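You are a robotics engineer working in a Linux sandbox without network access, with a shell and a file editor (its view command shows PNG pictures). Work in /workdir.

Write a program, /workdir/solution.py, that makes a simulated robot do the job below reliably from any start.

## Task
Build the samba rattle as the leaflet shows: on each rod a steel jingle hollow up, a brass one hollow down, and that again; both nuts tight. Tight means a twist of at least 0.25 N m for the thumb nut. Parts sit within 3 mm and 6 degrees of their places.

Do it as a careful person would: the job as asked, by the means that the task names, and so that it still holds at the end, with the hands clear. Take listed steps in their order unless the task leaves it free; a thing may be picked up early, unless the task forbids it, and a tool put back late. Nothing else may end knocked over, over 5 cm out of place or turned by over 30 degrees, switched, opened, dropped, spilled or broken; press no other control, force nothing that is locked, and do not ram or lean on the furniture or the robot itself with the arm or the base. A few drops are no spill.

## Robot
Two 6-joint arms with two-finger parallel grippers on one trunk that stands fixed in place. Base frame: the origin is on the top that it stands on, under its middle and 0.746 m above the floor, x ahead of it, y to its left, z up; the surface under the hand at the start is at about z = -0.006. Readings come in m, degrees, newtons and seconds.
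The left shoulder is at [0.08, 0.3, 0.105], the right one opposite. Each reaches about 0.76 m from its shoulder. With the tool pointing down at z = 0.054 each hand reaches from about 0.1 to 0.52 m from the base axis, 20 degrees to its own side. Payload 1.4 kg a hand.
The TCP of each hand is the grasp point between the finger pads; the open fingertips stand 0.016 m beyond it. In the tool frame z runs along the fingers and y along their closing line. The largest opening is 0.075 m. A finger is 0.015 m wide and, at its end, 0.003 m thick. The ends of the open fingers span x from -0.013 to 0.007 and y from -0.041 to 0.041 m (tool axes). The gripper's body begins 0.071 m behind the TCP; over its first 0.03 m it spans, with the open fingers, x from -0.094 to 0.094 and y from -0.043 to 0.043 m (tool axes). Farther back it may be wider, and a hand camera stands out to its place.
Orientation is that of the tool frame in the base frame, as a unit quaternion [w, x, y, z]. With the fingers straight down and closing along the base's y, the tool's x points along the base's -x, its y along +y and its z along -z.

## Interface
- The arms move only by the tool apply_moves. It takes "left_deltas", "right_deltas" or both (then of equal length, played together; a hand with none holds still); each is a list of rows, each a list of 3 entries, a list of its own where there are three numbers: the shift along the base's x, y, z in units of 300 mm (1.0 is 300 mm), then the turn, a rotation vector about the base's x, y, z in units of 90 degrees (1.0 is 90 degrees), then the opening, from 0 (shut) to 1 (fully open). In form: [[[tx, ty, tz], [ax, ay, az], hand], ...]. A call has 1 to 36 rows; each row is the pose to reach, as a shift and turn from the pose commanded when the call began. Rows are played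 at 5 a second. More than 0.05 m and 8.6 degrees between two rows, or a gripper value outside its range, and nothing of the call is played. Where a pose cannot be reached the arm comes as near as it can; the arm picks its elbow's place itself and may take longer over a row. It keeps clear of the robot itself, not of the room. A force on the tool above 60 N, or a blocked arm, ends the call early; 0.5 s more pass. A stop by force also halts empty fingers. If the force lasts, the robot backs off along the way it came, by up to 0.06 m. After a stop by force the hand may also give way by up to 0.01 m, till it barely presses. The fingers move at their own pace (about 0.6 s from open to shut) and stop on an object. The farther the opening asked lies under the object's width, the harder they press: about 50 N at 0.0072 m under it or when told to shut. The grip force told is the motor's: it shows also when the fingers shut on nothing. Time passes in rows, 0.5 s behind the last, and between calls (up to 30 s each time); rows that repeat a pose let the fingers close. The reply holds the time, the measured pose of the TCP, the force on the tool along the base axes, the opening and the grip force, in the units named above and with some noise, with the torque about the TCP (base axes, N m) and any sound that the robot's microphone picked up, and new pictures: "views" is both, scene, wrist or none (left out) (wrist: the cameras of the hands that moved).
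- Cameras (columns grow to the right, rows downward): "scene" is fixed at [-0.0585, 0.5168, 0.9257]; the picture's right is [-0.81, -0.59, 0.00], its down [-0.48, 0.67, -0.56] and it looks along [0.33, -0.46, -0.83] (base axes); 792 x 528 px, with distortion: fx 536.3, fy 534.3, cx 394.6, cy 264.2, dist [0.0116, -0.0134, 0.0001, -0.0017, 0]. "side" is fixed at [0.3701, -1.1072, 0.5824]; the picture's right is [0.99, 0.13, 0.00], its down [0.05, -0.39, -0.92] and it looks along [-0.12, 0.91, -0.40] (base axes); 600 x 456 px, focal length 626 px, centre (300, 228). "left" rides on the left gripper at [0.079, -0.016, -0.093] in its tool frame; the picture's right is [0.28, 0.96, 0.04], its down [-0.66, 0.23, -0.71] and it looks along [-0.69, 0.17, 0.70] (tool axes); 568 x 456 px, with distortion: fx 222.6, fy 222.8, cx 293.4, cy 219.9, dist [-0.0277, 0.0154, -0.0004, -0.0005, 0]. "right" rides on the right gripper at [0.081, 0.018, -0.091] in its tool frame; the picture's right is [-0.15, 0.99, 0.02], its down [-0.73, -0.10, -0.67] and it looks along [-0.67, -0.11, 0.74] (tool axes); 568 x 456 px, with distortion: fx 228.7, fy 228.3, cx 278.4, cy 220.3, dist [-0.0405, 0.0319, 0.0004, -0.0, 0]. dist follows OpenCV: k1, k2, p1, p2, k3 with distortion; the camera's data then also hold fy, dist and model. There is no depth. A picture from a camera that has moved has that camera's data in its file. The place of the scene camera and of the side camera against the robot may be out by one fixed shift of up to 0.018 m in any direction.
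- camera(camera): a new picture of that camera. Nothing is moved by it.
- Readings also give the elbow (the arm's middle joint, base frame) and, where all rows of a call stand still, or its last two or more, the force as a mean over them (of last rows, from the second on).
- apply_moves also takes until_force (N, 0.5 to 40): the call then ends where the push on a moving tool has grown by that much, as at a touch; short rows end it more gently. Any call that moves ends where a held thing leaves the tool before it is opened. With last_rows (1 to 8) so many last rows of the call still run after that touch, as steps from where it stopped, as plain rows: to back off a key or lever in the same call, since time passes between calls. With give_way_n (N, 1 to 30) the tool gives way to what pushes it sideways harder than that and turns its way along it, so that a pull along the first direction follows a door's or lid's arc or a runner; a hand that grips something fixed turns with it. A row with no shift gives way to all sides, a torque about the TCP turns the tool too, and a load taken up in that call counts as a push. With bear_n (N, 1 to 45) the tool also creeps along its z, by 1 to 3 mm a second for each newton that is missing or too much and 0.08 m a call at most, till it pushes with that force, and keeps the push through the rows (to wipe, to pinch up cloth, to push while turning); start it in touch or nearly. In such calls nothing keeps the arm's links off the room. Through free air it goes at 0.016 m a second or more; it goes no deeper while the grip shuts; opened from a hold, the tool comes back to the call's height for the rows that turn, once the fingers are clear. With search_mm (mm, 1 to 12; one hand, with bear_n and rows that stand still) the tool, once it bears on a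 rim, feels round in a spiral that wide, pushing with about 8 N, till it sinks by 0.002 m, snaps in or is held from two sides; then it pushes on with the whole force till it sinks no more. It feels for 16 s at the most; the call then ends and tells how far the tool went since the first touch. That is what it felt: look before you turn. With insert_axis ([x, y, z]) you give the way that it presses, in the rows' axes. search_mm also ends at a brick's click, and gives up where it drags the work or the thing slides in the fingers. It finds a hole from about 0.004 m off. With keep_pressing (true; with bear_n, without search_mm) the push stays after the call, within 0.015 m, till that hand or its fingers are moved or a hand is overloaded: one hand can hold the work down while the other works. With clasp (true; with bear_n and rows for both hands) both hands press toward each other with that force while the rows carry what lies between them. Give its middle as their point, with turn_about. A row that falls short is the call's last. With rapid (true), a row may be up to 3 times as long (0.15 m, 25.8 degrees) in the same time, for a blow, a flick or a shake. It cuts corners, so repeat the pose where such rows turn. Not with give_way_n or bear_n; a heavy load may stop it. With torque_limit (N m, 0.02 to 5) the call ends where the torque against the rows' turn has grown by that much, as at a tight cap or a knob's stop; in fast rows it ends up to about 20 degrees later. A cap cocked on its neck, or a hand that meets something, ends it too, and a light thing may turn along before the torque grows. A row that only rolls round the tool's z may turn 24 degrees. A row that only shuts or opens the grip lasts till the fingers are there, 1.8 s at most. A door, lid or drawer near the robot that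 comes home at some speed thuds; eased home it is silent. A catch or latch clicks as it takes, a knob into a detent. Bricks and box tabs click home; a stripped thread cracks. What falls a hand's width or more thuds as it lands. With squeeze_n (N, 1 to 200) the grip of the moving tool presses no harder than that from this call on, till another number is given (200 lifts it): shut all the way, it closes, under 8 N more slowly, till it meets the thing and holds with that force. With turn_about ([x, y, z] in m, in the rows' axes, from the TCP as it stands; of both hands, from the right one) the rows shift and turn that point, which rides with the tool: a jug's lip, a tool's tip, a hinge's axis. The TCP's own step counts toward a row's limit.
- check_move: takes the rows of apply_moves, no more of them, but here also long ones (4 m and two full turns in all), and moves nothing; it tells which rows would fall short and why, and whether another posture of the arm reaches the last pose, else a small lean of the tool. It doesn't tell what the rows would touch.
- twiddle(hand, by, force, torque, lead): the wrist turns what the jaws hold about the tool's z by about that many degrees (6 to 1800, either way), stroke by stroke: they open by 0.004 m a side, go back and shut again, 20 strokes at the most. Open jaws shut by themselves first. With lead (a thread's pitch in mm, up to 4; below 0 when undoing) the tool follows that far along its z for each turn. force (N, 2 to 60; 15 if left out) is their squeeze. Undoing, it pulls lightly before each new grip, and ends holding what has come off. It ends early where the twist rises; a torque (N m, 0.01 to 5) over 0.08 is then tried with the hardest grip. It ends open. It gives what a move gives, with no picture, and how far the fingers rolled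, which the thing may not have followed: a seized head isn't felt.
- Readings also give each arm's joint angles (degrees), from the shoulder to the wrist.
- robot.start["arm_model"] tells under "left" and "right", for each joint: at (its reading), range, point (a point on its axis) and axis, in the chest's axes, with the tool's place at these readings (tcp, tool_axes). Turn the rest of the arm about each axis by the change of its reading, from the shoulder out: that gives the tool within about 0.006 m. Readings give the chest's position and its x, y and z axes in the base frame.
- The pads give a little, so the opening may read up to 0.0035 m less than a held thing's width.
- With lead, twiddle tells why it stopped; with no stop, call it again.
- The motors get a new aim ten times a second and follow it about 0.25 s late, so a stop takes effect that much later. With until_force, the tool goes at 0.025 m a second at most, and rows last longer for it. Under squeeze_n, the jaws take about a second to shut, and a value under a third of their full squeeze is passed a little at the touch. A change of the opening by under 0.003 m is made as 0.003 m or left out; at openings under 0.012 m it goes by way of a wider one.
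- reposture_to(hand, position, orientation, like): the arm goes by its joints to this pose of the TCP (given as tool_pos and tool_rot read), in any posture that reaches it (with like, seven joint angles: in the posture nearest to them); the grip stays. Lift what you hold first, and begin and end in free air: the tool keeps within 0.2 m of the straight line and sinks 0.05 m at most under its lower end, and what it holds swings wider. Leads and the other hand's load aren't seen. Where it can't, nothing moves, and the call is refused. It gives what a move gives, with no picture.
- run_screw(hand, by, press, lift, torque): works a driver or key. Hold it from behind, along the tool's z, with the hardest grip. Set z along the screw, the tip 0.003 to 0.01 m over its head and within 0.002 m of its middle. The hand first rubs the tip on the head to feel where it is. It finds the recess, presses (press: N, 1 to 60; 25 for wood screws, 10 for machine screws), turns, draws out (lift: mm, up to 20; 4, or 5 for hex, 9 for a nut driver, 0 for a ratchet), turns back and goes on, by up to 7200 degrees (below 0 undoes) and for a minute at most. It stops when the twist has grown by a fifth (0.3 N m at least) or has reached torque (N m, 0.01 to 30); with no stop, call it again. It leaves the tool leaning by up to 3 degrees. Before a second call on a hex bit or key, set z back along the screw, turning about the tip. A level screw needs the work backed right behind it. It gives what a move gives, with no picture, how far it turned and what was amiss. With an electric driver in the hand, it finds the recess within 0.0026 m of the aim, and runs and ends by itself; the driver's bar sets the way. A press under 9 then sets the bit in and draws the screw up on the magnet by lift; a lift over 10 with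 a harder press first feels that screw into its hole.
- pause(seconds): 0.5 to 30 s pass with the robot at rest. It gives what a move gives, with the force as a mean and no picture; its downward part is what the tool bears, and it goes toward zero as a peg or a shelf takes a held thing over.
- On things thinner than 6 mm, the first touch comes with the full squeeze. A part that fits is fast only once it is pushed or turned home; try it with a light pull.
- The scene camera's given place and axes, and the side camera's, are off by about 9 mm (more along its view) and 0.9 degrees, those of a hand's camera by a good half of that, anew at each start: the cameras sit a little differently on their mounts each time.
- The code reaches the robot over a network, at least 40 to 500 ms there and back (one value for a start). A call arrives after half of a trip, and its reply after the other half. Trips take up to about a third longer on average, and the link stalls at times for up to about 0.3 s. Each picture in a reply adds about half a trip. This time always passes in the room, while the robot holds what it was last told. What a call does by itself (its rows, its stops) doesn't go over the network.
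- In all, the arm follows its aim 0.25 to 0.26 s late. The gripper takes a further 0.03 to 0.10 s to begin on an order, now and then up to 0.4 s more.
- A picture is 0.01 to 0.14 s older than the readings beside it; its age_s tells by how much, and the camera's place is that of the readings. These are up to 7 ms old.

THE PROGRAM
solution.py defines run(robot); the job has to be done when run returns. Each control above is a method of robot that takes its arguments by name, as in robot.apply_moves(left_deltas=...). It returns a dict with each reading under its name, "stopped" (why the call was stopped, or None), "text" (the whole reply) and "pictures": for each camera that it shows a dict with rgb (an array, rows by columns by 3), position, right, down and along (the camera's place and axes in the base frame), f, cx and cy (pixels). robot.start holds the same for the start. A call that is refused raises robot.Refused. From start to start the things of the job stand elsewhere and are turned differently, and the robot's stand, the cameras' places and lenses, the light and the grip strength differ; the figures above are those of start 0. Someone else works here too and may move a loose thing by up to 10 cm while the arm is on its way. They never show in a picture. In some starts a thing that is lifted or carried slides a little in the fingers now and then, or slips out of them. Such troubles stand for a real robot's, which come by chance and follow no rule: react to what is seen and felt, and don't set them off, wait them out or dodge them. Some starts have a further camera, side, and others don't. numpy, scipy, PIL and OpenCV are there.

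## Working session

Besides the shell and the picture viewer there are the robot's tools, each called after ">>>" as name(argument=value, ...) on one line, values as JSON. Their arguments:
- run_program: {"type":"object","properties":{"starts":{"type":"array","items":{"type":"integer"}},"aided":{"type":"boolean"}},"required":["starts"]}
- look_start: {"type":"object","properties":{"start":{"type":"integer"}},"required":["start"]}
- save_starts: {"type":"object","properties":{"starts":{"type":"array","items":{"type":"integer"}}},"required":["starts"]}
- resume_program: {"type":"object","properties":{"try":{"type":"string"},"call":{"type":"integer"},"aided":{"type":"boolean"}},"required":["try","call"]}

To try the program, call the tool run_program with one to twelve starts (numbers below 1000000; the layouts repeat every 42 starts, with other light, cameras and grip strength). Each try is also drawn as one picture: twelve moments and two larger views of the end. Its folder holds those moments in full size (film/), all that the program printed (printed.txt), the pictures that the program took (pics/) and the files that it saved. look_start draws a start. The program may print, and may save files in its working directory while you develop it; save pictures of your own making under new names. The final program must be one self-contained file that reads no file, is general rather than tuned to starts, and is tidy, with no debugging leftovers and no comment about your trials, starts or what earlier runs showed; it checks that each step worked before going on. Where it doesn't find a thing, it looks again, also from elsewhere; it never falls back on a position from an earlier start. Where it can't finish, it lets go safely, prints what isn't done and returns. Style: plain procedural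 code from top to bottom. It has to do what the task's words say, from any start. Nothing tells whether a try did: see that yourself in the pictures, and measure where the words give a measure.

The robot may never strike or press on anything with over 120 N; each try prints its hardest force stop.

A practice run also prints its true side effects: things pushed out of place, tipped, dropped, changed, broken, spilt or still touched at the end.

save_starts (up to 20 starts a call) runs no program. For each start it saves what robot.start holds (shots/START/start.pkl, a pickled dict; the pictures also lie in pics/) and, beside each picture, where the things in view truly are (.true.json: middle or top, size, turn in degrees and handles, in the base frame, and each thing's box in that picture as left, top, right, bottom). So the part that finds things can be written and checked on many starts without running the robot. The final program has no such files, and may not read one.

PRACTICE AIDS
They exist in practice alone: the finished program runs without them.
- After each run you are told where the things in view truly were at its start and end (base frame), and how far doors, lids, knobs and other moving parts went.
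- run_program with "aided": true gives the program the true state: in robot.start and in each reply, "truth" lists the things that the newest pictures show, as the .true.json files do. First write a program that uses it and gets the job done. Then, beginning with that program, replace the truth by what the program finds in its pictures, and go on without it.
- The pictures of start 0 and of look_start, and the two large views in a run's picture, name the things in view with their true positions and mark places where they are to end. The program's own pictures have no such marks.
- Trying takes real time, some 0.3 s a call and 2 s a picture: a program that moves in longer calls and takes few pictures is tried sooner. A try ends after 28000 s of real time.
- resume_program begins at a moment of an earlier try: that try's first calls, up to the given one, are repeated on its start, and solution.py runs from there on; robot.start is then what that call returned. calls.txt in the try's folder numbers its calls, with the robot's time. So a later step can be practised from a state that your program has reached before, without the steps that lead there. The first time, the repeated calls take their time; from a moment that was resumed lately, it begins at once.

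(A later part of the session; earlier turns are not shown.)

```bash
cd /workdir && ls && wc -l src/*.py dev/*.py && cat build.sh && cat src/10_base.py src/20_arm.py src/30_move.py
```

```text
build.sh
dev
pics
runs
shots
solution.py
src
start0
   78 src/10_base.py
   99 src/20_arm.py
   83 src/30_move.py
  142 src/40_camera.py
  130 src/42_parts.py
   53 src/45_rough.py
   71 src/47_fine.py
   15 src/48_table.py
   78 src/50_find.py
  117 src/60_plan.py
  127 src/70_work.py
   54 dev/ba1.py
  120 dev/ba2.py
   22 dev/e1.py
   27 dev/e2.py
   14 dev/e3.py
   72 dev/fingerfit.py
   40 dev/fingerfit2.py
   48 dev/harness.py
   32 dev/kin.py
   21 dev/lag.py
   34 dev/lib0.py
   45 dev/lib1.py
    9 dev/m_first.py
   11 dev/m_fric.py
   12 dev/m_survey.py
   16 dev/mkposes.py
   18 dev/mont.py
   46 dev/reg.py
   28 dev/replay.py
   20 dev/sk.py
    3 dev/state.py
   32 dev/t0.py
   18 dev/topdown.py
   16 dev/truths.py
   57 dev/vis0.py
 1808 total
#!/bin/bash
# ./build.sh final | ./build.sh [dev main files]
cd /workdir
if [ "$1" = final ]; then cat src/*.py | grep -v '# dev$' > solution.py; else cat src/*.py "$@" dev/harness.py > solution.py; fi
python3 -c "import ast;ast.parse(open('/workdir/solution.py').read())"
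"""Build the samba rattle: twelve jingles, two sleeves, the top rail and two thumb nuts.

Lengths are in metres and angles in radians. Poses are 4 x 4 matrices in the base frame,
shifted so that the table top is at z = 0.
"""
from itertools import combinations, product
from types import SimpleNamespace

import cv2
import numpy as np
from scipy.optimize import least_squares
from scipy.spatial.transform import Rotation

MM = 0.001
DEG = np.pi / 180
UP = np.array([0.0, 0.0, 1.0])


# ---------------------------------------------------------------- poses

def norm(vectors):
    return np.linalg.norm(vectors, axis=-1)


def unit(vectors):
    return vectors / np.maximum(norm(vectors), 1e-12)[..., None]


def rot(vector):
    return cv2.Rodrigues(np.array(vector, float))[0]


def pose(place=(0, 0, 0), axes=np.eye(3)):
    matrix = np.eye(4)
    matrix[:3, :3], matrix[:3, 3] = axes, place
    return matrix


def inverse(frame):
    return pose(-frame[:3, 3] @ frame[:3, :3], frame[:3, :3].T)


def carry(frame, points):
    return np.asarray(points, float) @ frame[:3, :3].T + frame[:3, 3]


def turn_about(point, vector):
    turn = rot(vector)
    return pose(point - turn @ point, turn)


def nudged(frame, step):
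    """The pose shifted by step[:3] and turned about its own origin by step[3:]."""
    return pose(frame[:3, 3] + step[:3], rot(step[3:]) @ frame[:3, :3])


def step_between(first, second):
    turn = Rotation.from_matrix(second[:3, :3] @ first[:3, :3].T).as_rotvec()
    return np.concatenate([second[:3, 3] - first[:3, 3], turn])


def raised(frame, height):
    return pose(UP * height) @ frame


def at_height(frame, height):
    return raised(frame, height - frame[2, 3])


def heading(vector):
    return np.arctan2(vector[1], vector[0])


def lean(frame):
    """The angle between a pose's z axis and the vertical."""
    return np.arccos(np.clip(frame[2, 2], -1, 1))


# ---------------------------------------------------------------- the arm's model

JOINTS = [0, 1, 3, 4, 5, 6]
FULL_OPENING = 75 * MM
HAND_CENTRE = np.array([-40, 0, -116]) * MM                    # of mass, in the tool frame
SAG = np.array([0, 1.2, 0, 1.6, 2.0, 0]) * DEG                 # per metre of the hand's lever
SLACK = np.array([0, 0.05, 0, 0.18, 0.14, 0.14]) * DEG         # gear play that gravity takes up
BACKLASH = np.array([0.16, 0.03, 0, 0.02, 0.06, 0.05]) * DEG   # gear play that motion takes up
FRICTION = np.array([0.25, 0.58, 0.58, 0.43, 0.47, 0.38]) * DEG  # a joint trails its aim by this

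# An arm's errors: six joint offsets, then shift and turn of its base, then of its tool.
ERROR_MEAN = np.r_[0, 0.5 * DEG, 0.5 * DEG, np.zeros(7), -1 * DEG, 0, -0.7 * MM, 0, -1.2 * MM, 0, -0.24 * DEG, 0]
ERROR_SPREAD = np.r_[np.array([0.6, 0.6, 0.6, 4, 3, 3]) * DEG, np.full(3, 40 * MM),
                     np.array([0.3, 0.6, 0.01]) * DEG, np.full(3, 0.4 * MM), np.full(3, 0.2 * DEG)]


def read_pose(reply, side):
    w, x, y, z = reply[side + "_tool_rot"]
    return pose(reply[side + "_tool_pos"], Rotation.from_quat([x, y, z, w]).as_matrix())


def make_arm(robot, side):
    model = robot.start["arm_model"][side]
    chest = pose(robot.start["chest position"], np.array(robot.start["chest axes"]).T)
    tool_axes = Rotation.from_matrix(np.array(model["tool_axes"]).T).as_matrix()
    arm = SimpleNamespace(
        robot=robot, side=side, mirror=1 if side == "left" else -1,
        zero=np.radians(model["at"])[JOINTS], limits=np.radians(model["range"])[JOINTS],
        points=carry(chest, model["point"])[JOINTS],
        axes=unit(np.array(model["axis"])[JOINTS] @ chest[:3, :3].T),
        tool=chest @ pose(model["tcp"], tool_axes),
        errors=ERROR_MEAN.copy(), play=np.zeros(6), grip=FULL_OPENING, balance=np.float32(1))
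    arm.joints = arm.zero
    take_readings(arm, robot.start)
    arm.aim = arm.joints
    picture = robot.start["pictures"][side]
    camera_axes = Rotation.from_matrix(np.array([picture["right"], picture["down"], picture["along"]]).T)
    arm.mount = inverse(read_pose(robot.start, side)) @ pose(picture["position"], camera_axes.as_matrix())
    return arm


def chain(arm, joints):
    """The tool's pose and the joints' axes and places for a flawless arm."""
    link, axes, points = np.eye(4), [], []
    for axis, point, angle in zip(arm.axes, arm.points, joints - arm.zero):
        axes.append(link[:3, :3] @ axis)
        points.append(carry(link, point))
        link = link @ turn_about(point, axis * angle)
    return link @ arm.tool, np.array(axes), np.array(points)


def jacobian(arm, joints, point=(0, 0, 0)):
    """How a point of the tool shifts and how the tool turns with each joint."""
    tool, axes, points = chain(arm, joints)
    return np.vstack([np.cross(axes, carry(tool, point) - points).T, axes.T])


def true_pose(arm, joints, errors=None):
    """Where the tool really is at these joint readings."""
    errors = arm.errors if errors is None else errors
    tool, axes, points = chain(arm, joints)
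    reach = carry(tool, HAND_CENTRE) - points
    lever = reach[:, 0] * axes[:, 1] - reach[:, 1] * axes[:, 0]
    bent = joints + errors[:6] + SAG * lever + SLACK * np.tanh(lever / 0.01)
    return nudged(np.eye(4), errors[6:12]) @ chain(arm, bent)[0] @ nudged(np.eye(4), errors[12:])


def tool_now(arm):
    return true_pose(arm, arm.joints + arm.play)


def joints_for(arm, goal, seed=None, margin=0.7 * DEG):
    """The joint readings that put the tool at the goal, or None if it is out of reach."""
    if seed is None:
        bearing = heading(carry(goal, HAND_CENTRE) - arm.points[0])
        roll = heading(rot(-UP * bearing) @ np.cross(goal[:3, 1], UP))
        seed = np.array([-arm.mirror * bearing, 0.3, 1.5, 1.1, np.pi / 2, arm.mirror * roll])
    joints = seed
    for _ in range(20):
        miss = step_between(true_pose(arm, joints), goal)
        if norm(miss) < 2e-5:
            inside = (joints > arm.limits[:, 0] + margin) & (joints < arm.limits[:, 1] - margin)
            return joints if inside.all() else None
        change = np.linalg.lstsq(jacobian(arm, joints), miss, rcond=1e-3)[0]
        joints = joints + change * min(1, 0.5 / np.abs(change).max())
    return None


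def take_readings(arm, reply):
    """Merge the joint angles and the tool pose of a reply, which are rounded differently."""
    joints = np.radians(reply[arm.side + "_joint angles"])[JOINTS]
    weight = np.repeat([1 / (0.1 * MM), 1 / (0.06 * DEG)], 3)
    slope = jacobian(arm, joints) * weight[:, None]
    miss = step_between(chain(arm, joints)[0], read_pose(reply, arm.side)) * weight
    joints = joints + np.linalg.solve(slope.T @ slope + np.eye(6) / (0.04 * DEG) ** 2, slope.T @ miss)
    arm.play = np.clip(arm.play - (joints - arm.joints), -BACKLASH, BACKLASH)
    arm.joints = joints
    arm.opening = reply[arm.side + "_opening"]
    arm.reply = reply


# ---------------------------------------------------------------- moving

def rows_for(arm, path):
    start = chain(arm, arm.aim)[0]
    steps = [step_between(start, chain(arm, joints)[0]) for joints in path]
    return [[(step[:3] / 0.3).tolist(), (step[3:] / (np.pi / 2)).tolist(), float(arm.grip / FULL_OPENING)]
            for step in steps]


def filled_in(arm, waypoints, stride):
    """A joint path from the present aim through the waypoints, in steps that fit a row."""
    path = [arm.aim]
    for goal in waypoints:
        start = path[-1]
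        speeds = np.array([jacobian(arm, joints) @ (goal - start) for joints in np.linspace(start, goal, 3)])
        count = int(max(norm(speeds[:, :3]).max() / stride, norm(speeds[:, 3:]).max() / (8 * DEG))) + 1
        path.extend(np.linspace(start, goal, count + 1)[1:])
    return path[1:]


def follow(arm, waypoints, stride=35 * MM, **options):
    """Send the arm's aim through these joint angles. False if it was stopped or fell short."""
    path = filled_in(arm, np.clip(waypoints, arm.limits[:, 0] + 0.4 * DEG, arm.limits[:, 1] - 0.4 * DEG), stride)
    for first in range(0, len(path), 20):
        part = path[first:first + 20]
        reply = arm.robot.apply_moves(**{arm.side + "_deltas": rows_for(arm, part)}, **options)
        take_readings(arm, reply)
        if reply["stopped"] or "out of reach" in reply["text"]:
            arm.aim = arm.joints
            return False
        arm.aim = part[-1]
    return True


def lead(change):
    """How far the aim must run ahead for the joints to make this change against their friction."""
    return FRICTION * np.clip(change / (0.15 * DEG), -1, 1)


def straight(arm, goal, stride=12 * MM, **options):
    """Move the tool along a straight line, as far as that is within reach."""
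    start, path = tool_now(arm), [arm.joints]
    step = step_between(start, goal)
    count = int(max(norm(step[:3]) / (15 * MM), norm(step[3:]) / (7 * DEG))) + 1
    for share in np.linspace(0, 1, count + 1)[1:]:
        joints = joints_for(arm, nudged(start, step * share), path[-1], margin=0)
        if joints is None:
            break
        path.append(joints)
    leads = [lead((b - a) * count) for a, b in zip(path, path[1:])] or [0]
    aims = [joints + ahead for joints, ahead in zip(path, leads[:1] + leads)]
    return follow(arm, aims + aims[-1:], stride, **options) and len(path) > count


def nudge(arm, change):
    """Change some joints a little, while friction keeps the others exactly still."""
    aim = arm.joints + change + FRICTION * np.sign(change)
    return follow(arm, [aim, aim], 4 * MM)


def bring(arm, point, target, tolerance):
    """Bring a point of the tool over a target, and about to its height."""
    for _ in range(8):
        miss = target - carry(tool_now(arm), point)
        if norm(miss[:2]) < tolerance and abs(miss[2]) < 1.2 * MM:
            return True
        if norm(miss[:2]) > 2.5 * MM or abs(miss[2]) > 5 * MM:
            straight(arm, pose(miss) @ tool_now(arm))
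        else:
            levers = jacobian(arm, arm.joints, point)[:3] * [0, 1, 0, 1, 1, 0]
            change = np.linalg.pinv(levers) @ miss
            needed = np.abs(change) * norm(levers.T) > [0, 0.8 * MM, 0, 0.6 * tolerance, 0.6 * tolerance, 0]
            before = arm.joints  # dev
            nudge(arm, change * needed)
            note("nudge", change * needed / DEG, (arm.joints - before) / DEG)  # dev
    return False


def set_grip(arm, opening, **options):
    arm.grip = float(np.clip(opening, 0, FULL_OPENING))
    return follow(arm, [arm.joints] * 3, **options)
```

```bash
cd /workdir && cat src/40_camera.py src/42_parts.py
```

```text
# ---------------------------------------------------------------- the hand cameras

# The fingers' outlines as a hand's camera sees them, with y measured outward from the pad.
FINGERS = MM * np.array([
    [[-44.22, 0.39, -35.82], [-29.65, 0.48, -15.04], [-16.87, 0.06, 1.17], [-4.13, 0.07, 15.4], [7.35, 0.07, 15.25],
     [7.15, 2.66, 14.03], [7.39, 6.83, -11.09], [7.57, 7.54, -13.96], [8.41, 21.19, -49.31]],
    [[-37.38, 0.8, -25.74], [-26.84, 0.51, -9.09], [-17.51, -0.1, 1.18], [-4.59, -0.06, 15.93], [7.2, 0, 15.73],
     [6.29, 2.86, 14.77], [6.13, 7.45, -10.61], [6.32, 8.22, -13.28], [6.04, 23.13, -48.56]]])
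FINGER_ROOT = MM * np.array([[12, 27, -66], [20, 27, -75], [20, 0, -75], [-60, 0, -62]])
PALM = MM * np.array([[-60, 70, -62], [-60, -70, -62], [10, -70, -140], [10, 70, -140]])


def finger_outline(arm, opening, side, root=False):
    points = FINGERS[0 if side == arm.mirror else 1]
    points = np.vstack([points, FINGER_ROOT]) if root else points
    return ((points + [0, opening / 2, 0]) * [1, side, 1])[::side]


def pixels(view, points):
    """Where points of the room lie in a picture."""
    local = carry(inverse(view.camera), points)
    x, y = np.moveaxis(local[..., :2] / np.maximum(local[..., 2:], MM), -1, 0)
    k1, k2, p1, p2 = view.distortion[:4]
    r2 = np.minimum(x * x + y * y, 4)
    scale = 1 + k1 * r2 + k2 * r2 * r2 + 2 * np.clip(p1 * y + p2 * x, -0.1, 0.1)
    bent = np.stack([x * scale + p2 * r2, y * scale + p1 * r2], axis=-1)
    return np.clip(bent * np.diag(view.lens)[:2] + view.lens[:2, 2], -20000, 20000)


def sample(image, places, how=cv2.INTER_LINEAR):
    return cv2.remap(image, places.astype(np.float32), None, how)


def hand_mask(view, holding=False):
    """1 where the hand hides nothing. A held part is hidden by the camera's own side's finger at most."""
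    mask = np.ones(view.image.shape[:2], np.uint8)
    shapes = [finger_outline(view.arm, view.opening, side, root=True) for side in (1, -1)
              if not holding or side * view.arm.mount[1, 3] > view.opening / 2]
    for shape in shapes + [PALM]:
        cv2.fillPoly(mask, [pixels(view, carry(view.tool, shape)).round().astype(np.int32)], 0)
    return cv2.erode(mask, np.ones((7, 7), np.uint8), borderValue=0)


def place_view(view):
    view.tool = true_pose(view.arm, view.joints)
    view.camera = view.tool @ view.arm.mount


def make_view(arm, picture):
    view = SimpleNamespace(
        arm=arm, joints=arm.joints + arm.play, opening=arm.opening, likeness={},
        image=picture["rgb"].astype(np.float32) * arm.balance,
        lens=np.array([[picture["f"], 0, picture["cx"]], [0, picture.get("fy", picture["f"]), picture["cy"]],
                       [0, 0, 1]]),
        distortion=np.array(picture.get("dist", np.zeros(5)), float))
    place_view(view)
    view.mask = hand_mask(view)
    return view


def look(arm):
    return make_view(arm, arm.robot.camera(camera=arm.side)["pictures"][arm.side])


def beads(view, line):
    """Points along a line of corners, a few pixels apart, with their pixels and the normals there."""
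    lengths = norm(np.diff(unit(line - view.camera[:3, 3]), axis=0)) * view.lens[0, 0]
    at = np.interp(np.arange(1, lengths.sum(), 3), np.r_[0, np.cumsum(lengths)], np.arange(len(line)))
    way = np.diff(line, axis=0)[at.astype(int)]
    points = line[at.astype(int)] + way * (at % 1)[:, None]
    places = pixels(view, points)
    along = unit(pixels(view, points + 0.1 * MM * unit(way)) - places)
    return points, places, along[:, ::-1] * [1, -1]


def edge_offsets(image, places, normals, reach):
    """How far along each normal the nearest clear edge lies, and how strong it is.

    In an image of one channel, only edges that fall along the normal count.
    """
    steps = np.arange(-reach - 1, reach + 1.01, 0.5)
    line = places[:, None] + steps[:, None] * normals[:, None]
    aside = normals[:, None, ::-1] * [0.8, -0.8]
    profile = sum(sample(image, line + k * aside, cv2.INTER_CUBIC) for k in (-1, 0, 1)) / 3
    slope = (profile[:, :-3] + profile[:, 1:-2] - profile[:, 2:-1] - profile[:, 3:]) / 2
    slope = norm(slope) if slope.ndim == 3 else slope
    steps = steps[2:-3] + 0.25
    before, here, after = slope[:, :-2], slope[:, 1:-1], slope[:, 2:]
    peaks = here * (here >= before) * (here >= after)
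    best = np.arange(len(places)), np.argmax(peaks * np.exp(-0.5 * (steps / reach) ** 2), axis=1)
    bend = np.minimum(before[best] - 2 * here[best] + after[best], -1e-9)
    return steps[best[1]] + 0.25 * np.clip((before[best] - after[best]) / bend, -1, 1), peaks[best]


def edge_slopes(view, points, normals, about):
    """How far outline points move along their normals as their body shifts, and turns about a point."""
    places = pixels(view, points)
    slopes = np.stack([((pixels(view, points + 1e-6 * axis) - places) * normals).sum(axis=1) / 1e-6
                       for axis in np.eye(3)], axis=1)
    return np.hstack([slopes, np.cross(points - about, slopes)])


def edge_weights(offsets, reach):
    return 2 / np.hypot(1, offsets / (0.2 * reach))


def best_step(terms, straying, spread):
    """The least-squares step for rows of weighted slopes and misses, with a pull back to the expected."""
    slopes = terms[:, :-1] * spread
    return spread * np.linalg.solve(slopes.T @ slopes + np.eye(len(spread)),
                                    slopes.T @ terms[:, -1] - straying / spread)


def find_mount(arm, views):
    """Find how the camera sits on the hand and what its colour cast is, from the dark grey fingers."""
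    view = SimpleNamespace(**vars(views[0]))
    view.camera = arm.mount
    image = np.mean([other.image for other in views], axis=0)
    outlines = [finger_outline(arm, view.opening, side) for side in (1, -1)]
    points, _, normals = map(np.vstack, zip(*[beads(view, line) for line in outlines]))
    shade = cv2.GaussianBlur(np.log(image.mean(axis=2) + 5), (0, 0), 1.5)
    shifts = MM * np.array(list(product(np.arange(-18, 18.1, 1.2), repeat=3)))
    places = pixels(view, points[::3] - shifts[:, None])
    contrast = sample(shade, places + 2 * normals[::3]) - sample(shade, places - 2 * normals[::3])
    view.camera = pose(shifts[np.clip(contrast, -0.15, 0.3).sum(axis=1).argmax()]) @ arm.mount
    for reach in (5, 4, 3, 2, 2, 2):
        points, places, normals = map(np.vstack, zip(*[beads(view, line) for line in outlines]))
        offsets, strength = edge_offsets(-image.mean(axis=2), places, normals, reach)
        inside = np.all((places > 8) & (places < np.array(shade.shape[::-1]) - 8), axis=1)
        weights = edge_weights(offsets, reach) * (strength > 3) * inside
        terms = np.c_[-edge_slopes(view, points, normals, view.camera[:3, 3]), offsets] * weights[:, None]
        view.camera = nudged(view.camera, best_step(terms, step_between(arm.mount, view.camera),
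                                                    np.repeat([5 * MM, 0.4 * DEG], 3)))
    grey = np.median(sample(image, (places - 5 * normals)[None, inside])[0], axis=0)
    arm.mount, arm.balance = view.camera, grey.mean() / grey
    for view in views:
        view.image = view.image * arm.balance
        place_view(view)
        view.mask = hand_mask(view)
    arm.dbg = np.median(np.abs(offsets))  # dev


# ---------------------------------------------------------------- the parts

def ring(radius, *heights, x=0, count=36):
    angles = np.arange(count) * 2 * np.pi / count
    return MM * np.array([[x + radius * np.cos(a), radius * np.sin(a), z] for z in heights for a in angles])


def corners(xs, ys, zs):
    return MM * np.array(list(product(xs, ys, zs)))


RODS, POSTS = (-56, 0, 56), (-106, 106)    # in mm along the frame

# A part is drawn from convex pieces: those of its own colour, and marks that only show as edges.
BODIES = {
    "frame": [corners((-150, 150), (-17.55, 17.55), (0, 16.9))] + [corners([x], (-15, 15), [17.3]) for x in (-124.7, 124.7)],
    "rail": [corners((-125.1, 125.1), (-16.14, 16.14), (-4.8, 5))],
    "steel": [np.vstack([ring(21.88, -0.5, 0.5), ring(6, -5)])],
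    "brass": [np.vstack([ring(21.75, -0.5, 0.5), ring(6, 5)])],
    "sleeve": [ring(8.73, -22.5, 22.3)],
    "nut": [ring(12.6, -7.6, 7.6)]}
MARKS = {
    "frame": [ring(2.89, 72, 87.3, x=x) for x in POSTS],
    "rail": [ring(3.5, 5, x=x) for x in POSTS] + [ring(2.85, 5, x=x) for x in RODS],
    "steel": [ring(3, -5)],
    "brass": [ring(3, 5)],
    "sleeve": [ring(3.3, 22.3)],
    "nut": [ring(2.9, 7.6)]}
STORED_AT = {"frame": 0, "rail": 19 * MM, "steel": 24.75 * MM, "brass": 17.6 * MM, "sleeve": 22.5 * MM, "nut": 7.6 * MM}


def likeness(view, kind):
    """How much each pixel looks like this kind of part."""
    if kind not in view.likeness:
        red, green, blue = np.moveaxis(np.log(cv2.GaussianBlur(view.image, (0, 0), 0.7) + 3), -1, 0)
        bright = np.maximum(np.maximum(red, green), blue)
        red, blue = red - green, blue - green
        if kind == "frame":
            like = np.clip((np.minimum(-red, -1.8 * blue) - 0.1) / 0.4, 0, 1)
        elif kind in ("rail", "brass"):
            like = np.clip((np.minimum(red, 0) - blue - 0.4) / 0.45, 0, 1)
        elif kind == "sleeve":
            like = np.clip((blue - 0.5 * red - 0.2) / 0.5, 0, 1)
        elif kind == "steel":
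            like = np.clip(1.2 - np.hypot(1.5 * red + 0.04, blue) / 0.3, 0, 1) * np.clip((bright - 3.7) / 0.5, 0, 1)
        else:
            like = -2 * np.maximum(bright, 3.0) - 3 * np.clip(np.abs(red), 0, 0.2)
        view.likeness[kind] = like.astype(np.float32)
    return view.likeness[kind]


def silhouettes(view, pieces, place):
    """Points, pixels and outward normals along the visible outlines of convex pieces."""
    found = [(np.zeros((0, 3)), np.zeros((0, 2)), np.zeros((0, 2)))]
    for piece in pieces:
        rays = unit(carry(inverse(view.camera) @ place, piece))
        middle = rays.mean(axis=0)
        if middle[2] > 0.1:
            flat = rays[:, :2] / (rays @ middle)[:, None]
            order = cv2.convexHull(flat.astype(np.float32), returnPoints=False)[:, 0]
            found.append(beads(view, carry(place, piece[np.r_[order, order[0]]])))
    points, places, normals = map(np.vstack, zip(*found))
    columns, rows = np.clip(places.round().astype(int), 0, np.array(view.mask.shape[::-1]) - 1).T
    shown = (view.mask[rows, columns] > 0) & (carry(inverse(view.camera), points)[:, 2] > 10 * MM)
    x, y, z = carry(inverse(view.tool), points).T
    shown &= (np.abs(y) < view.opening / 2 - MM) | (x > 9 * MM) | (z > 18 * MM) | (z - x > 23 * MM)  # not in a pad
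    return points[shown], places[shown], normals[shown]


def edge_terms(view, kind, place, reach):
    """Weighted slopes and misses of a part's edges in a view, and which points of its outline fit."""
    terms, fitting = [np.zeros((0, 7))], np.zeros(0, bool)
    like = likeness(view, kind)
    for pieces in (BODIES, MARKS) if reach <= 3 else (BODIES,):
        points, places, normals = silhouettes(view, pieces[kind], place)
        if len(points):
            offsets, strength = edge_offsets(view.image if reach <= 3 else 60 * like, places, normals, reach)
            clear = strength > (4 if kind == "nut" else 8)
            if pieces is BODIES:
                inner, outer = sample(like, places + (offsets + [[-2], [2]])[..., None] * normals)
                fitting = clear & (inner - outer > 0.2) & (np.abs(offsets) < 1)
                clear = clear * np.where(inner - outer > 0.2, 1, 0.7 * (kind in ("steel", "nut") and reach <= 3))
            weights = edge_weights(offsets, reach) * clear
            terms.append(np.c_[edge_slopes(view, points, normals, place[:3, 3]), offsets] * weights[:, None])
    return np.vstack(terms), fitting


def fitted(views, kind, guess, spread, reaches=(4, 3, 3, 2, 2, 2, 2)):
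    """The pose that fits a part's edges best, and the share of its outline that is borne out.

    The spread tells how far off the guess may be, along and about the part's own axes.
    """
    place, axes = guess, np.kron(np.eye(2), guess[:3, :3])
    for reach in reaches:
        terms, fitting = map(np.concatenate, zip(*[edge_terms(view, kind, place, reach) for view in views]))
        terms[:, :6] = terms[:, :6] @ axes
        place = nudged(place, axes @ best_step(terms, step_between(guess, place) @ axes, spread))
    return place, fitting.sum() / (len(fitting) + 4)


def leeway(across, up, tilt, turn):
    return np.array([across * MM, across * MM, up * MM, tilt * DEG, tilt * DEG, turn * DEG])


def searched(views, kind, guesses, shifts):
    """Of the guessed poses and their shifts, the one whose outlines lie best on edges in the pictures."""
    results = []
    for guess in guesses:
        score, count = np.zeros(len(shifts)), 4
        for view, pieces in product(views, (BODIES, MARKS)):
            points, _, normals = silhouettes(view, pieces[kind], guess)
            every = len(points) // 80 + 1
            if len(points):
                places = pixels(view, points[::every] + shifts[:, None])
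                inner, outer = places - 1.7 * normals[::every], places + 1.7 * normals[::every]
                ratio = (sample(view.image, inner) + 10) / (sample(view.image, outer) + 10)
                evidence = norm(np.log(ratio)).clip(0, 0.5) * 0.6
                if pieces is BODIES:
                    evidence += (sample(likeness(view, kind), inner) - sample(likeness(view, kind), outer)).clip(-0.3, 0.5)
                score += (evidence * sample(view.mask, places)).sum(axis=1)
                count += places.shape[1]
        score = score / count - 0.5 * norm(shifts)
        results.append((score.max(), pose(shifts[score.argmax()]) @ guess))
    return max(results, key=lambda result: result[0])[1]


def level_shifts(most, step=2):
    return corners(np.arange(-most, most + 0.1, step), np.arange(-most, most + 0.1, step), [0])
```

```bash
cd /workdir && cat src/50_find.py src/60_plan.py src/70_work.py dev/m_first.py dev/harness.py
```

```text
# ---------------------------------------------------------------- finding things

SURVEY = DEG * np.array([
    [0, 0, 88, 85, 90, 0], [-20, -12, 104, 76, 90, 20], [-20, -10, 98, 85, 80, 110], [45, -5, 92, 85, 80, 95],
    [45, 12, 78, 84, 100, 30], [55, -12, 100, 78, 90, -5], [70, 0, 88, 85, 80, -50], [55, 0, 88, 85, 105, -110],
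    [15, 0, 88, 85, 105, -115], [-10, -5, 92, 85, 78, -85], [25, 5, 80, 82, 90, -25], [0, 5, 82, 85, 100, 50],
    [0, -24, 110, 85, 90, 0]])
FOLDED = DEG * np.array([-20, -12, 100, 85, 90, 0])


def best_views(views, place, count=5):
    """The nearest views that show this place."""
    around = carry(pose(place[:3, 3]), ring(16, 0, count=6))[None]
    showing = [view for view in views if sample(view.mask, pixels(view, around)).all()]
    return sorted(showing, key=lambda view: norm(view.camera[:3, 3] - place[:3, 3]))[:count]


def inside_table(shop, points):
    return sample(shop.table, ((np.atleast_2d(points) - MAP[0, 0])[None, :, :2] / CELL).clip(0, [540, 940]))[0]


def resting_poses(kind, place):
    poses = [place]
    if kind in ("sleeve", "nut"):
        poses.append(raised(place, 8 * MM))
    if kind == "sleeve":
        poses += [at_height(place, 8.7 * MM) @ pose(axes=rot(UP * turn * DEG) @ rot([0, np.pi / 2, 0]))
                  for turn in range(0, 180, 15)]
    return poses


def play_of(kind, place):
    """How far a resting part may be from where it is guessed."""
    if lean(place) > 45 * DEG:
        return np.array([1.5 * MM, 3 * MM, 3 * MM, 8 * DEG, 0.5 * DEG, 0.1 * DEG])
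    return leeway(3, 1.5, 2 if kind in ("steel", "brass") else 0.2, 2)


def find(shop, views, kind, count):
    """The poses of up to so many parts of a kind that stand on the table."""
    found = []
    for place in candidates(views, kind, shop.table > -25 * MM):
        near = best_views(views, place, 8 if kind in ("frame", "rail") else 5)
        if near and all(norm(place[:2, 3] - other[:2, 3]) > 18 * MM for _, other in found):
            guess = searched(near, kind, resting_poses(kind, place), level_shifts(24 if kind == "sleeve" else 6))
            place, support = fitted(near, kind, guess, play_of(kind, guess))
            note("find", kind, place[:3, 3] / MM, round(lean(place) / DEG), round(support, 2))  # dev
            found.append((support, place))
    places = []
    for support, place in sorted(found, key=lambda item: -item[0]):
        if support > 0.4 and all(norm(place[:2, 3] - other[:2, 3]) > 18 * MM for other in places):
            places.append(place)
    return places[:count]


def survey(robot):
    """Look over the table with both hands, learn the arms' errors and find all the parts."""
    arms = [make_arm(robot, side) for side in ("left", "right")]
    views = [make_view(arm, robot.start["pictures"][arm.side]) for arm in arms]
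    follow(arms[1], [SURVEY[0], FOLDED])
    for arm in arms:
        for joints in SURVEY:
            follow(arm, [joints, joints])
            views.append(look(arm))
        follow(arm, [FOLDED])
        own = [view for view in views if view.arm is arm]
        find_mount(arm, own)
        rough_calibration(arm, own)
    fine_calibration(arms, views)
    shop = SimpleNamespace(robot=robot, arms=arms, built=[],
                           table=table_map(views, candidates(views, "rail")[0][:3, 3]))
    shop.frame = find(shop, views, "frame", 1)[0]
    shop.loose = [SimpleNamespace(kind=kind, place=place)
                  for kind, count in (("steel", 6), ("brass", 6), ("sleeve", 2), ("rail", 1), ("nut", 2))
                  for place in find(shop, views, kind, count)]
    return shop


# ---------------------------------------------------------------- planning

WIDTH = {"steel": 43.5 * MM, "brass": 43.5 * MM, "sleeve": 17.5 * MM, "rail": 32 * MM, "nut": 25 * MM}
HELD_AT = {"steel": 7 * MM, "brass": 7 * MM, "sleeve": 6 * MM, "rail": 8 * MM, "nut": 11.5 * MM}  # along the fingers
MOUTH = {"steel": -5 * MM, "brass": 3.5 * MM, "sleeve": -22.5 * MM, "rail": -5 * MM, "nut": -7.6 * MM}  # of its hole
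ROD_TOP, POST_TOP = 73.5 * MM, 89 * MM
CARRY_HEIGHT = 150 * MM

# The hand as balls: x, y, z and radius. A finger's y is measured outward from its pad.
FINGER_BALLS = MM * np.array([[5, 1.5, 13, 3], [-3, 1.5, 13, 3], [4, 2, 3, 4], [-12, 2, 3, 4], [3, 3, -9, 5],
                              [-20, 3, -9, 5], [1, 6, -22, 7], [-28, 6, -22, 7], [0, 10, -40, 10], [-20, 10, -40, 10],
                              [-42, 10, -42, 10], [0, 16, -60, 11], [-48, 16, -58, 11]])
BODY_BALLS = MM * np.array([[x, y, -78, 14] for x in (-75, -40, -8) for y in (-42, -14, 14, 42)]
                           + [[-44, 0, -120, 36], [15, 0, -115, 12], [45, 0, -115, 12], [88, 0, -103, 26]])
WRIST_BALLS = MM * np.array([[-100, 0, -190, 36]])


def hand_balls(arm, joints, opening):
    fingers = [(FINGER_BALLS + [0, opening / 2, 0, 0]) * [1, side, 1, 1] for side in (1, -1)]
    balls, tool = np.vstack(fingers + [BODY_BALLS]), true_pose(arm, joints)
    wrist = tool @ inverse(chain(arm, joints)[0]) @ chain(arm, joints * [1, 1, 1, 1, 1, 0])[0]
    return np.vstack([carry(tool, balls[:, :3]), carry(wrist, WRIST_BALLS[:, :3])]), np.r_[balls[:, 3], WRIST_BALLS[:, 3]]


def columns_of(kind, place):
    """A part as upright columns: x, y, top and radius."""
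    if kind == "frame":
        local = [(x, 18, 19) for x in range(-168, 169, 14)] + [(x, 74, 2) for x in RODS] + [(x, 89, 3) for x in POSTS]
    elif kind == "rail":
        local = [(x, 5, 17) for x in range(-112, 113, 14)]
    else:
        local = {"sleeve": [(0, z, 9) for z in (-22, 0, 22)], "nut": [(0, 8, 13)]}.get(kind, [(0, 3, 22)])
    x, top, radius = MM * np.array(local).T
    return np.c_[carry(place, np.c_[x, 0 * x, top]), radius]


def obstacles(shop, without=None):
    things = [("frame", shop.frame)] + [(part.kind, shop.frame @ part.place) for part in shop.built if part is not without]
    things += [(part.kind, part.place) for part in shop.loose if part is not without]
    pole = [[0, 0, 60 * MM, 48 * MM], [0, 0, 1, 28 * MM]]
    return np.vstack([columns_of(*thing) for thing in things] + [pole])


def crowding(shop, columns, arm, joints, opening):
    """How badly the hand at these joint angles crowds things, walls and leaflet; over 1 it may touch."""
    centres, radii = hand_balls(arm, joints, opening)
    beside = norm(centres[:, None, :2] - columns[:, :2]) - columns[:, 3]
    over = centres[:, 2:] - columns[:, 2]
    gaps = np.hypot(beside.clip(0), over.clip(0)) + np.maximum(beside, over).clip(None, 0)
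    room = (gaps.min(axis=1) - radii).min()
    ground = (centres[:, 2] - 1.3 * radii).min()
    walls = (inside_table(shop, centres) - radii + 0.1 * centres[:, 2]).min()
    return max(0, 1 - room / (9 * MM)) ** 2 * 2 + max(0, -ground / (2 * MM)) + max(0, 1 - walls / (25 * MM))


def hand_pose(point, depth, bearing, pitch):
    """The tool with a point between its fingers, facing along the bearing and reaching out by the pitch."""
    return pose(point, rot(UP * bearing) @ rot([0, np.pi - pitch, 0])) @ pose([0, 0, -depth])


def overhead(arm, tool, height=CARRY_HEIGHT):
    """Joint angles straight above a tool pose, with the hand reaching out as far as that takes."""
    high = at_height(tool, max(height, tool[2, 3]))
    hinge = unit(np.cross(high[:3, 3] - arm.points[0], UP))
    for pitch in np.arange(0, 45, 4) * DEG:
        joints = joints_for(arm, nudged(high, np.r_[0, 0, 0, hinge * pitch]), margin=1.5 * DEG)
        if joints is not None:
            return joints
    return None


def best_stance(shop, columns, arm, kind, place, rise, pitch):
    """The cost and the tool pose of the best way to hold a part at a place, and to rise from there."""
    ahead = heading(place[:3, 3] - arm.points[0])
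    if kind == "rail":
        turns = [(heading(place[:3, 0]) - ahead + half + np.pi) % (2 * np.pi) - np.pi for half in (0, np.pi)]
    else:
        turns = np.arange(-105, 106, 15) * DEG
    best = np.inf, None
    for turn in sorted(turns, key=abs):
        cost = 0.25 * turn ** 2
        tool = hand_pose(place[:3, 3], HELD_AT[kind], ahead + turn, pitch)
        for height in (rise, 0):
            joints = joints_for(arm, raised(tool, height), margin=3 * DEG) if cost < best[0] else None
            cost += np.inf if joints is None else crowding(shop, columns, arm, joints, WIDTH[kind] + 13 * MM)
        if cost < best[0]:
            best = cost, tool
    return best


def plan_move(shop, part, target, rise):
    """The arm and the two tool poses with which to take a part and to leave it at the target."""
    columns, best = obstacles(shop, without=part), SimpleNamespace(cost=np.inf)
    for pitch, arm in product(np.arange(0, 50, 6) * DEG, shop.arms):
        cost = (pitch / (30 * DEG)) ** 2
        if cost < best.cost and max(norm(place[:3, 3] - arm.points[0]) for place in (part.place, target)) < 0.72:
            taking, take = best_stance(shop, columns, arm, part.kind, part.place, 40 * MM, pitch)
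            if cost + taking < best.cost:
                leaving, leave = best_stance(shop, columns, arm, part.kind, target, rise, pitch)
                if cost + taking + leaving < best.cost:
                    best = SimpleNamespace(cost=cost + taking + leaving, arm=arm, take=take, leave=leave, part=part)
                    best.dbg = round(pitch / DEG), round(taking, 2), round(leaving, 2)  # dev
    return best


def travel(shop, arm, goal):
    """Go to these joint angles well above the table, by the way that has the most room."""
    columns, start = obstacles(shop), arm.joints
    ways = [[goal], [np.r_[start[0], goal[1:]], goal], [np.r_[goal[0], start[1:]], goal],
            [np.r_[start[0], FOLDED[1:5], start[5]], np.r_[goal[0], FOLDED[1:5], goal[5]], goal]]
    costs = [0.1 * len(way) + max(crowding(shop, columns, arm, joints, arm.grip)
                                  + max(0, CARRY_HEIGHT - 10 * MM - true_pose(arm, joints)[2, 3]) / (10 * MM)
                                  for joints in filled_in(arm, way, 40 * MM)) for way in ways]
    way = ways[np.argmin(costs)]
    return follow(arm, way[:-1] + [goal + lead(goal - start)] * 2)


# ---------------------------------------------------------------- taking and fitting parts

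def rise(arm, straight_up=25 * MM):
    straight(arm, raised(tool_now(arm), straight_up))
    path = [overhead(arm, tool_now(arm), height) for height in (90 * MM, 120 * MM, CARRY_HEIGHT)
            if height > tool_now(arm)[2, 3]]
    return follow(arm, [joints + lead(joints - arm.joints) for joints in path if joints is not None] or [arm.joints])


def make_room(shop, arm):
    """Fold the other arm out of the way."""
    other = shop.arms[arm is shop.arms[0]]
    columns = obstacles(shop)
    parked = min([np.r_[swing * DEG, FOLDED[1:]] for swing in range(-60, 0, 10)],
                 key=lambda joints: crowding(shop, columns, other, joints, FULL_OPENING) + 0.1 * joints[0])
    if np.abs(parked - other.joints).max() > 3 * DEG:
        travel(shop, other, parked)


def see_part(arm, part, most):
    """Look at a loose part again and correct its place. False if it is not there."""
    view = look(arm)
    guess = searched([view], part.kind, [part.place], level_shifts(most, 1))
    place, support = fitted([view], part.kind, guess, play_of(part.kind, guess))
    note("part", step_between(part.place, place) * SHOW, round(support, 2))  # dev
    sketch(view, (part.kind, place))  # dev
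    if support > 0.3:
        part.place = place
    return support > 0.3


def see_frame(shop, view, most=0):
    guess = searched([view], "frame", [shop.frame], level_shifts(most, 1))
    place, support = fitted([view], "frame", guess, leeway(2, 0.5, 0.1, 1))
    note("frame", step_between(shop.frame, place) * SHOW, round(support, 2))  # dev
    shop.frame = pose(place[:3, 3] * [1, 1, 0], rot(UP * heading(place[:3, 0])))
    return place


def see_held(view, kind, grasp, most=0):
    """The pose of the held part in the tool frame."""
    view = SimpleNamespace(**{**vars(view), "mask": hand_mask(view, holding=True)})
    shifts = level_shifts(most, 1)[:, [0, 2, 1]] @ view.tool[:3, :3].T
    guess = searched([view], kind, [view.tool @ grasp], shifts)
    place, support = fitted([view], kind, guess, np.array([2 * MM, 0.5 * MM, 2 * MM, 1 * DEG, 3 * DEG, 0.5 * DEG]))
    note("held", step_between(grasp, inverse(view.tool) @ place) * SHOW, round(lean(place) / DEG, 1), round(support, 2))  # dev
    return inverse(view.tool) @ place


def take(shop, plan):
    """Pick the part up. Gives its pose in the tool frame, or None."""
    arm, part, kind = plan.arm, plan.part, plan.part.kind
    point = np.array([0, 0, HELD_AT[kind]])
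    make_room(shop, arm)
    arm.grip = WIDTH[kind] + 30 * MM
    travel(shop, arm, overhead(arm, plan.take))
    hover = joints_for(arm, raised(plan.take, 50 * MM if kind == "sleeve" else 35 * MM), margin=0)
    follow(arm, [overhead(arm, plan.take, 100 * MM)] + [hover + lead(hover - arm.joints)] * 2)
    if not see_part(arm, part, 8):
        return None
    arm.grip = WIDTH[kind] + 13 * MM
    bring(arm, point, np.r_[part.place[:2, 3], carry(tool_now(arm), point)[2]], 1.2 * MM)
    straight(arm, pose(part.place[:3, 3] - carry(plan.take, point)) @ plan.take)
    see_part(arm, part, 2)
    bring(arm, point, part.place[:3, 3], 0.8 * MM)
    set_grip(arm, WIDTH[kind] - 8 * MM)
    tool = tool_now(arm)
    grasp = inverse(tool) @ pose(part.place[:3, 3], rot(UP * (heading(tool[:3, 1]) - np.pi / 2)))
    grasp[1, 3] = 0
    note("gripped", arm.opening / MM, arm.reply[arm.side + "_grip_force"], grasp[:3, 3] / MM)  # dev
    rise(arm)
    return grasp


def fit_on(shop, plan, grasp, x, depth):
    """Thread the held part on the pin at x, and let it go this far down."""
    arm, kind = plan.arm, plan.part.kind
    tip = np.array([x * MM, 0, ROD_TOP if kind in ("steel", "brass") else POST_TOP])
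    travel(shop, arm, overhead(arm, plan.leave))
    view = look(arm)
    frame, grasp = see_frame(shop, view, 4), see_held(view, kind, grasp, 6)
    sketch(view, ("frame", frame), (kind, view.tool @ grasp))  # dev
    mouth = carry(grasp, UP * MOUTH[kind])
    straight(arm, pose(carry(frame, tip) + UP * 7 * MM - carry(plan.leave, mouth)) @ plan.leave)
    for _ in range(5):
        view = look(arm)
        frame, grasp = see_frame(shop, view), see_held(view, kind, grasp)
        sketch(view, ("frame", frame), (kind, view.tool @ grasp))  # dev
        mouth = carry(grasp, UP * MOUTH[kind])
        sinking = jacobian(arm, arm.joints, mouth)[:3, 1]
        target = carry(frame, tip) + sinking / sinking[2] * 4 * MM
        miss = target - carry(view.tool, mouth)
        skew = np.arcsin(np.cross((view.tool @ grasp)[:3, 0], frame[:3, 0])[2]) * np.sign((view.tool @ grasp)[:3, 0] @ frame[:3, 0]) * (kind == "rail")
        note("miss", miss / MM, skew / DEG)  # dev
        if norm(miss[:2]) < 0.6 * MM and abs(skew) < 0.25 * DEG:
            break
        if abs(skew) > 0.2 * DEG:
            nudge(arm, np.r_[np.zeros(5), skew / jacobian(arm, arm.joints)[5, 5]])
        bring(arm, mouth, target, 0.4 * MM)
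    drop = carry(tool_now(arm), mouth)[2] - carry(frame, tip)[2] + 8 * MM
    nudge(arm, np.eye(6)[1] * -drop / sinking[2])
    note("sunk", (carry(frame, tip) - carry(tool_now(arm), mouth)) / MM, arm.reply[arm.side + "_ft_force"])  # dev
    view = look(arm)
    frame, grasp = see_frame(shop, view), see_held(view, kind, grasp, 4)
    sketch(view, ("frame", frame), (kind, view.tool @ grasp))  # dev
    straight(arm, pose(carry(frame, tip) - UP * depth - carry(tool_now(arm), mouth)) @ tool_now(arm), 6 * MM)
    note("down", (carry(frame, tip) - carry(tool_now(arm), mouth)) / MM, arm.reply[arm.side + "_ft_force"])  # dev
    set_grip(arm, WIDTH[kind] + 13 * MM)
    rise(arm, 45 * MM)
    view = look(arm)
    sketch(view, ("frame", see_frame(shop, view, 4)))  # dev


def add_part(shop, kind, pins, depth, seat):
    top = ROD_TOP if kind in ("steel", "brass") else POST_TOP
    part = min((part for part in shop.loose if part.kind == kind), key=lambda part: part.place[0, 3])
    plan, x = min(((plan_move(shop, part, shop.frame @ pose([x * MM, 0, top - depth - MOUTH[kind]]), depth + 8 * MM), x)
                   for x in pins), key=lambda choice: choice[0].cost)
    note("PLAN", kind, x, plan.arm.side, plan.dbg)  # dev
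    grasp = take(shop, plan)
    shop.loose = [other for other in shop.loose if other is not part]
    if grasp is not None:
        fit_on(shop, plan, grasp, x, depth)
        shop.built.append(SimpleNamespace(kind=kind, place=pose([x * MM, 0, seat])))
    return x
def run(robot):
    shop=survey(robot);checkpoint(shop)
    for kind,seat in(('steel',23),('brass',24)):
        for x in RODS[:2]: add_part(shop,kind,[x],30*MM,seat*MM)
    checkpoint(shop)
    x=add_part(shop,'sleeve',POSTS,40*MM,40.5*MM);add_part(shop,'sleeve',[-x],40*MM,40.5*MM)
    checkpoint(shop)
    add_part(shop,'rail',[0],22*MM,68*MM)
    checkpoint(shop)


# ---- dev harness
import pickle as _pk, time as _tm
_LOG=[]
class _Rec:
    def __init__(s,r):
        s._r=r;s.start=r.start;s.Refused=r.Refused;s.n=0;s._note('start',{},r.start)
    def _note(s,name,kw,r):
        _LOG.append((name,kw,{k:(v if k!='pictures' else {c:{a:b for a,b in p.items() if a!='rgb'} for c,p in v.items()}) for k,v in r.items()}))
    def __getattr__(s,name):
        if name.startswith('__'): raise AttributeError(name)
        def f(**kw):
            s.n+=1
            try: r=getattr(s._r,name)(**kw)
            except s.Refused as e:
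                _LOG.append((name,kw,{'refused':str(e),'pictures':{}}));raise
            s._note(name,kw,r)
            if r.get('stopped') or 'out of reach' in r['text']: note('!!',name,r.get('stopped'),[v for k,v in r.items() if 'out of reach' in k])
            for k,v in r.items():
                if 'sound' in k or 'heard' in k: note('!! sound',v)
            return r
        return f
_run=run
def run(robot):
    global _R
    _R=_Rec(robot)
    try: _run(_R)
    finally:
        if type(robot).__name__!='Replay': _pk.dump(_LOG,open('log.pkl','wb'))
        print('cpu',round(_tm.process_time()))
SHOW=np.repeat([1e3,1/DEG],3)
np.set_printoptions(precision=2,suppress=True,linewidth=200)
def note(*a): print(_R.n,*a,file=open('notes.txt','a'))
def sketch(view,*things):
    _LOG[-1][2]['sketch']=(view.arm.side,view.camera,view.tool,view.opening,view.joints,things)
def checkpoint(shop):
    for a in shop.arms: a.robot=None
    shop.robot=None;rep=[a.reply for a in shop.arms]
    for a in shop.arms: a.reply={k:v for k,v in a.reply.items() if k!='pictures'}
    _pk.dump(shop,open(f'shop{_R.n}.pkl','wb'));print('checkpoint',_R.n)
    for a in shop.arms: a.robot=_R
    shop.robot=_R
def restore(robot):
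    import zlib,base64
    shop=_pk.loads(zlib.decompress(base64.b64decode(_STATE)));shop.robot=robot;shop.table=shop.table.astype(np.float32)*0.004
    for a in shop.arms: a.robot=robot
    return shop
```

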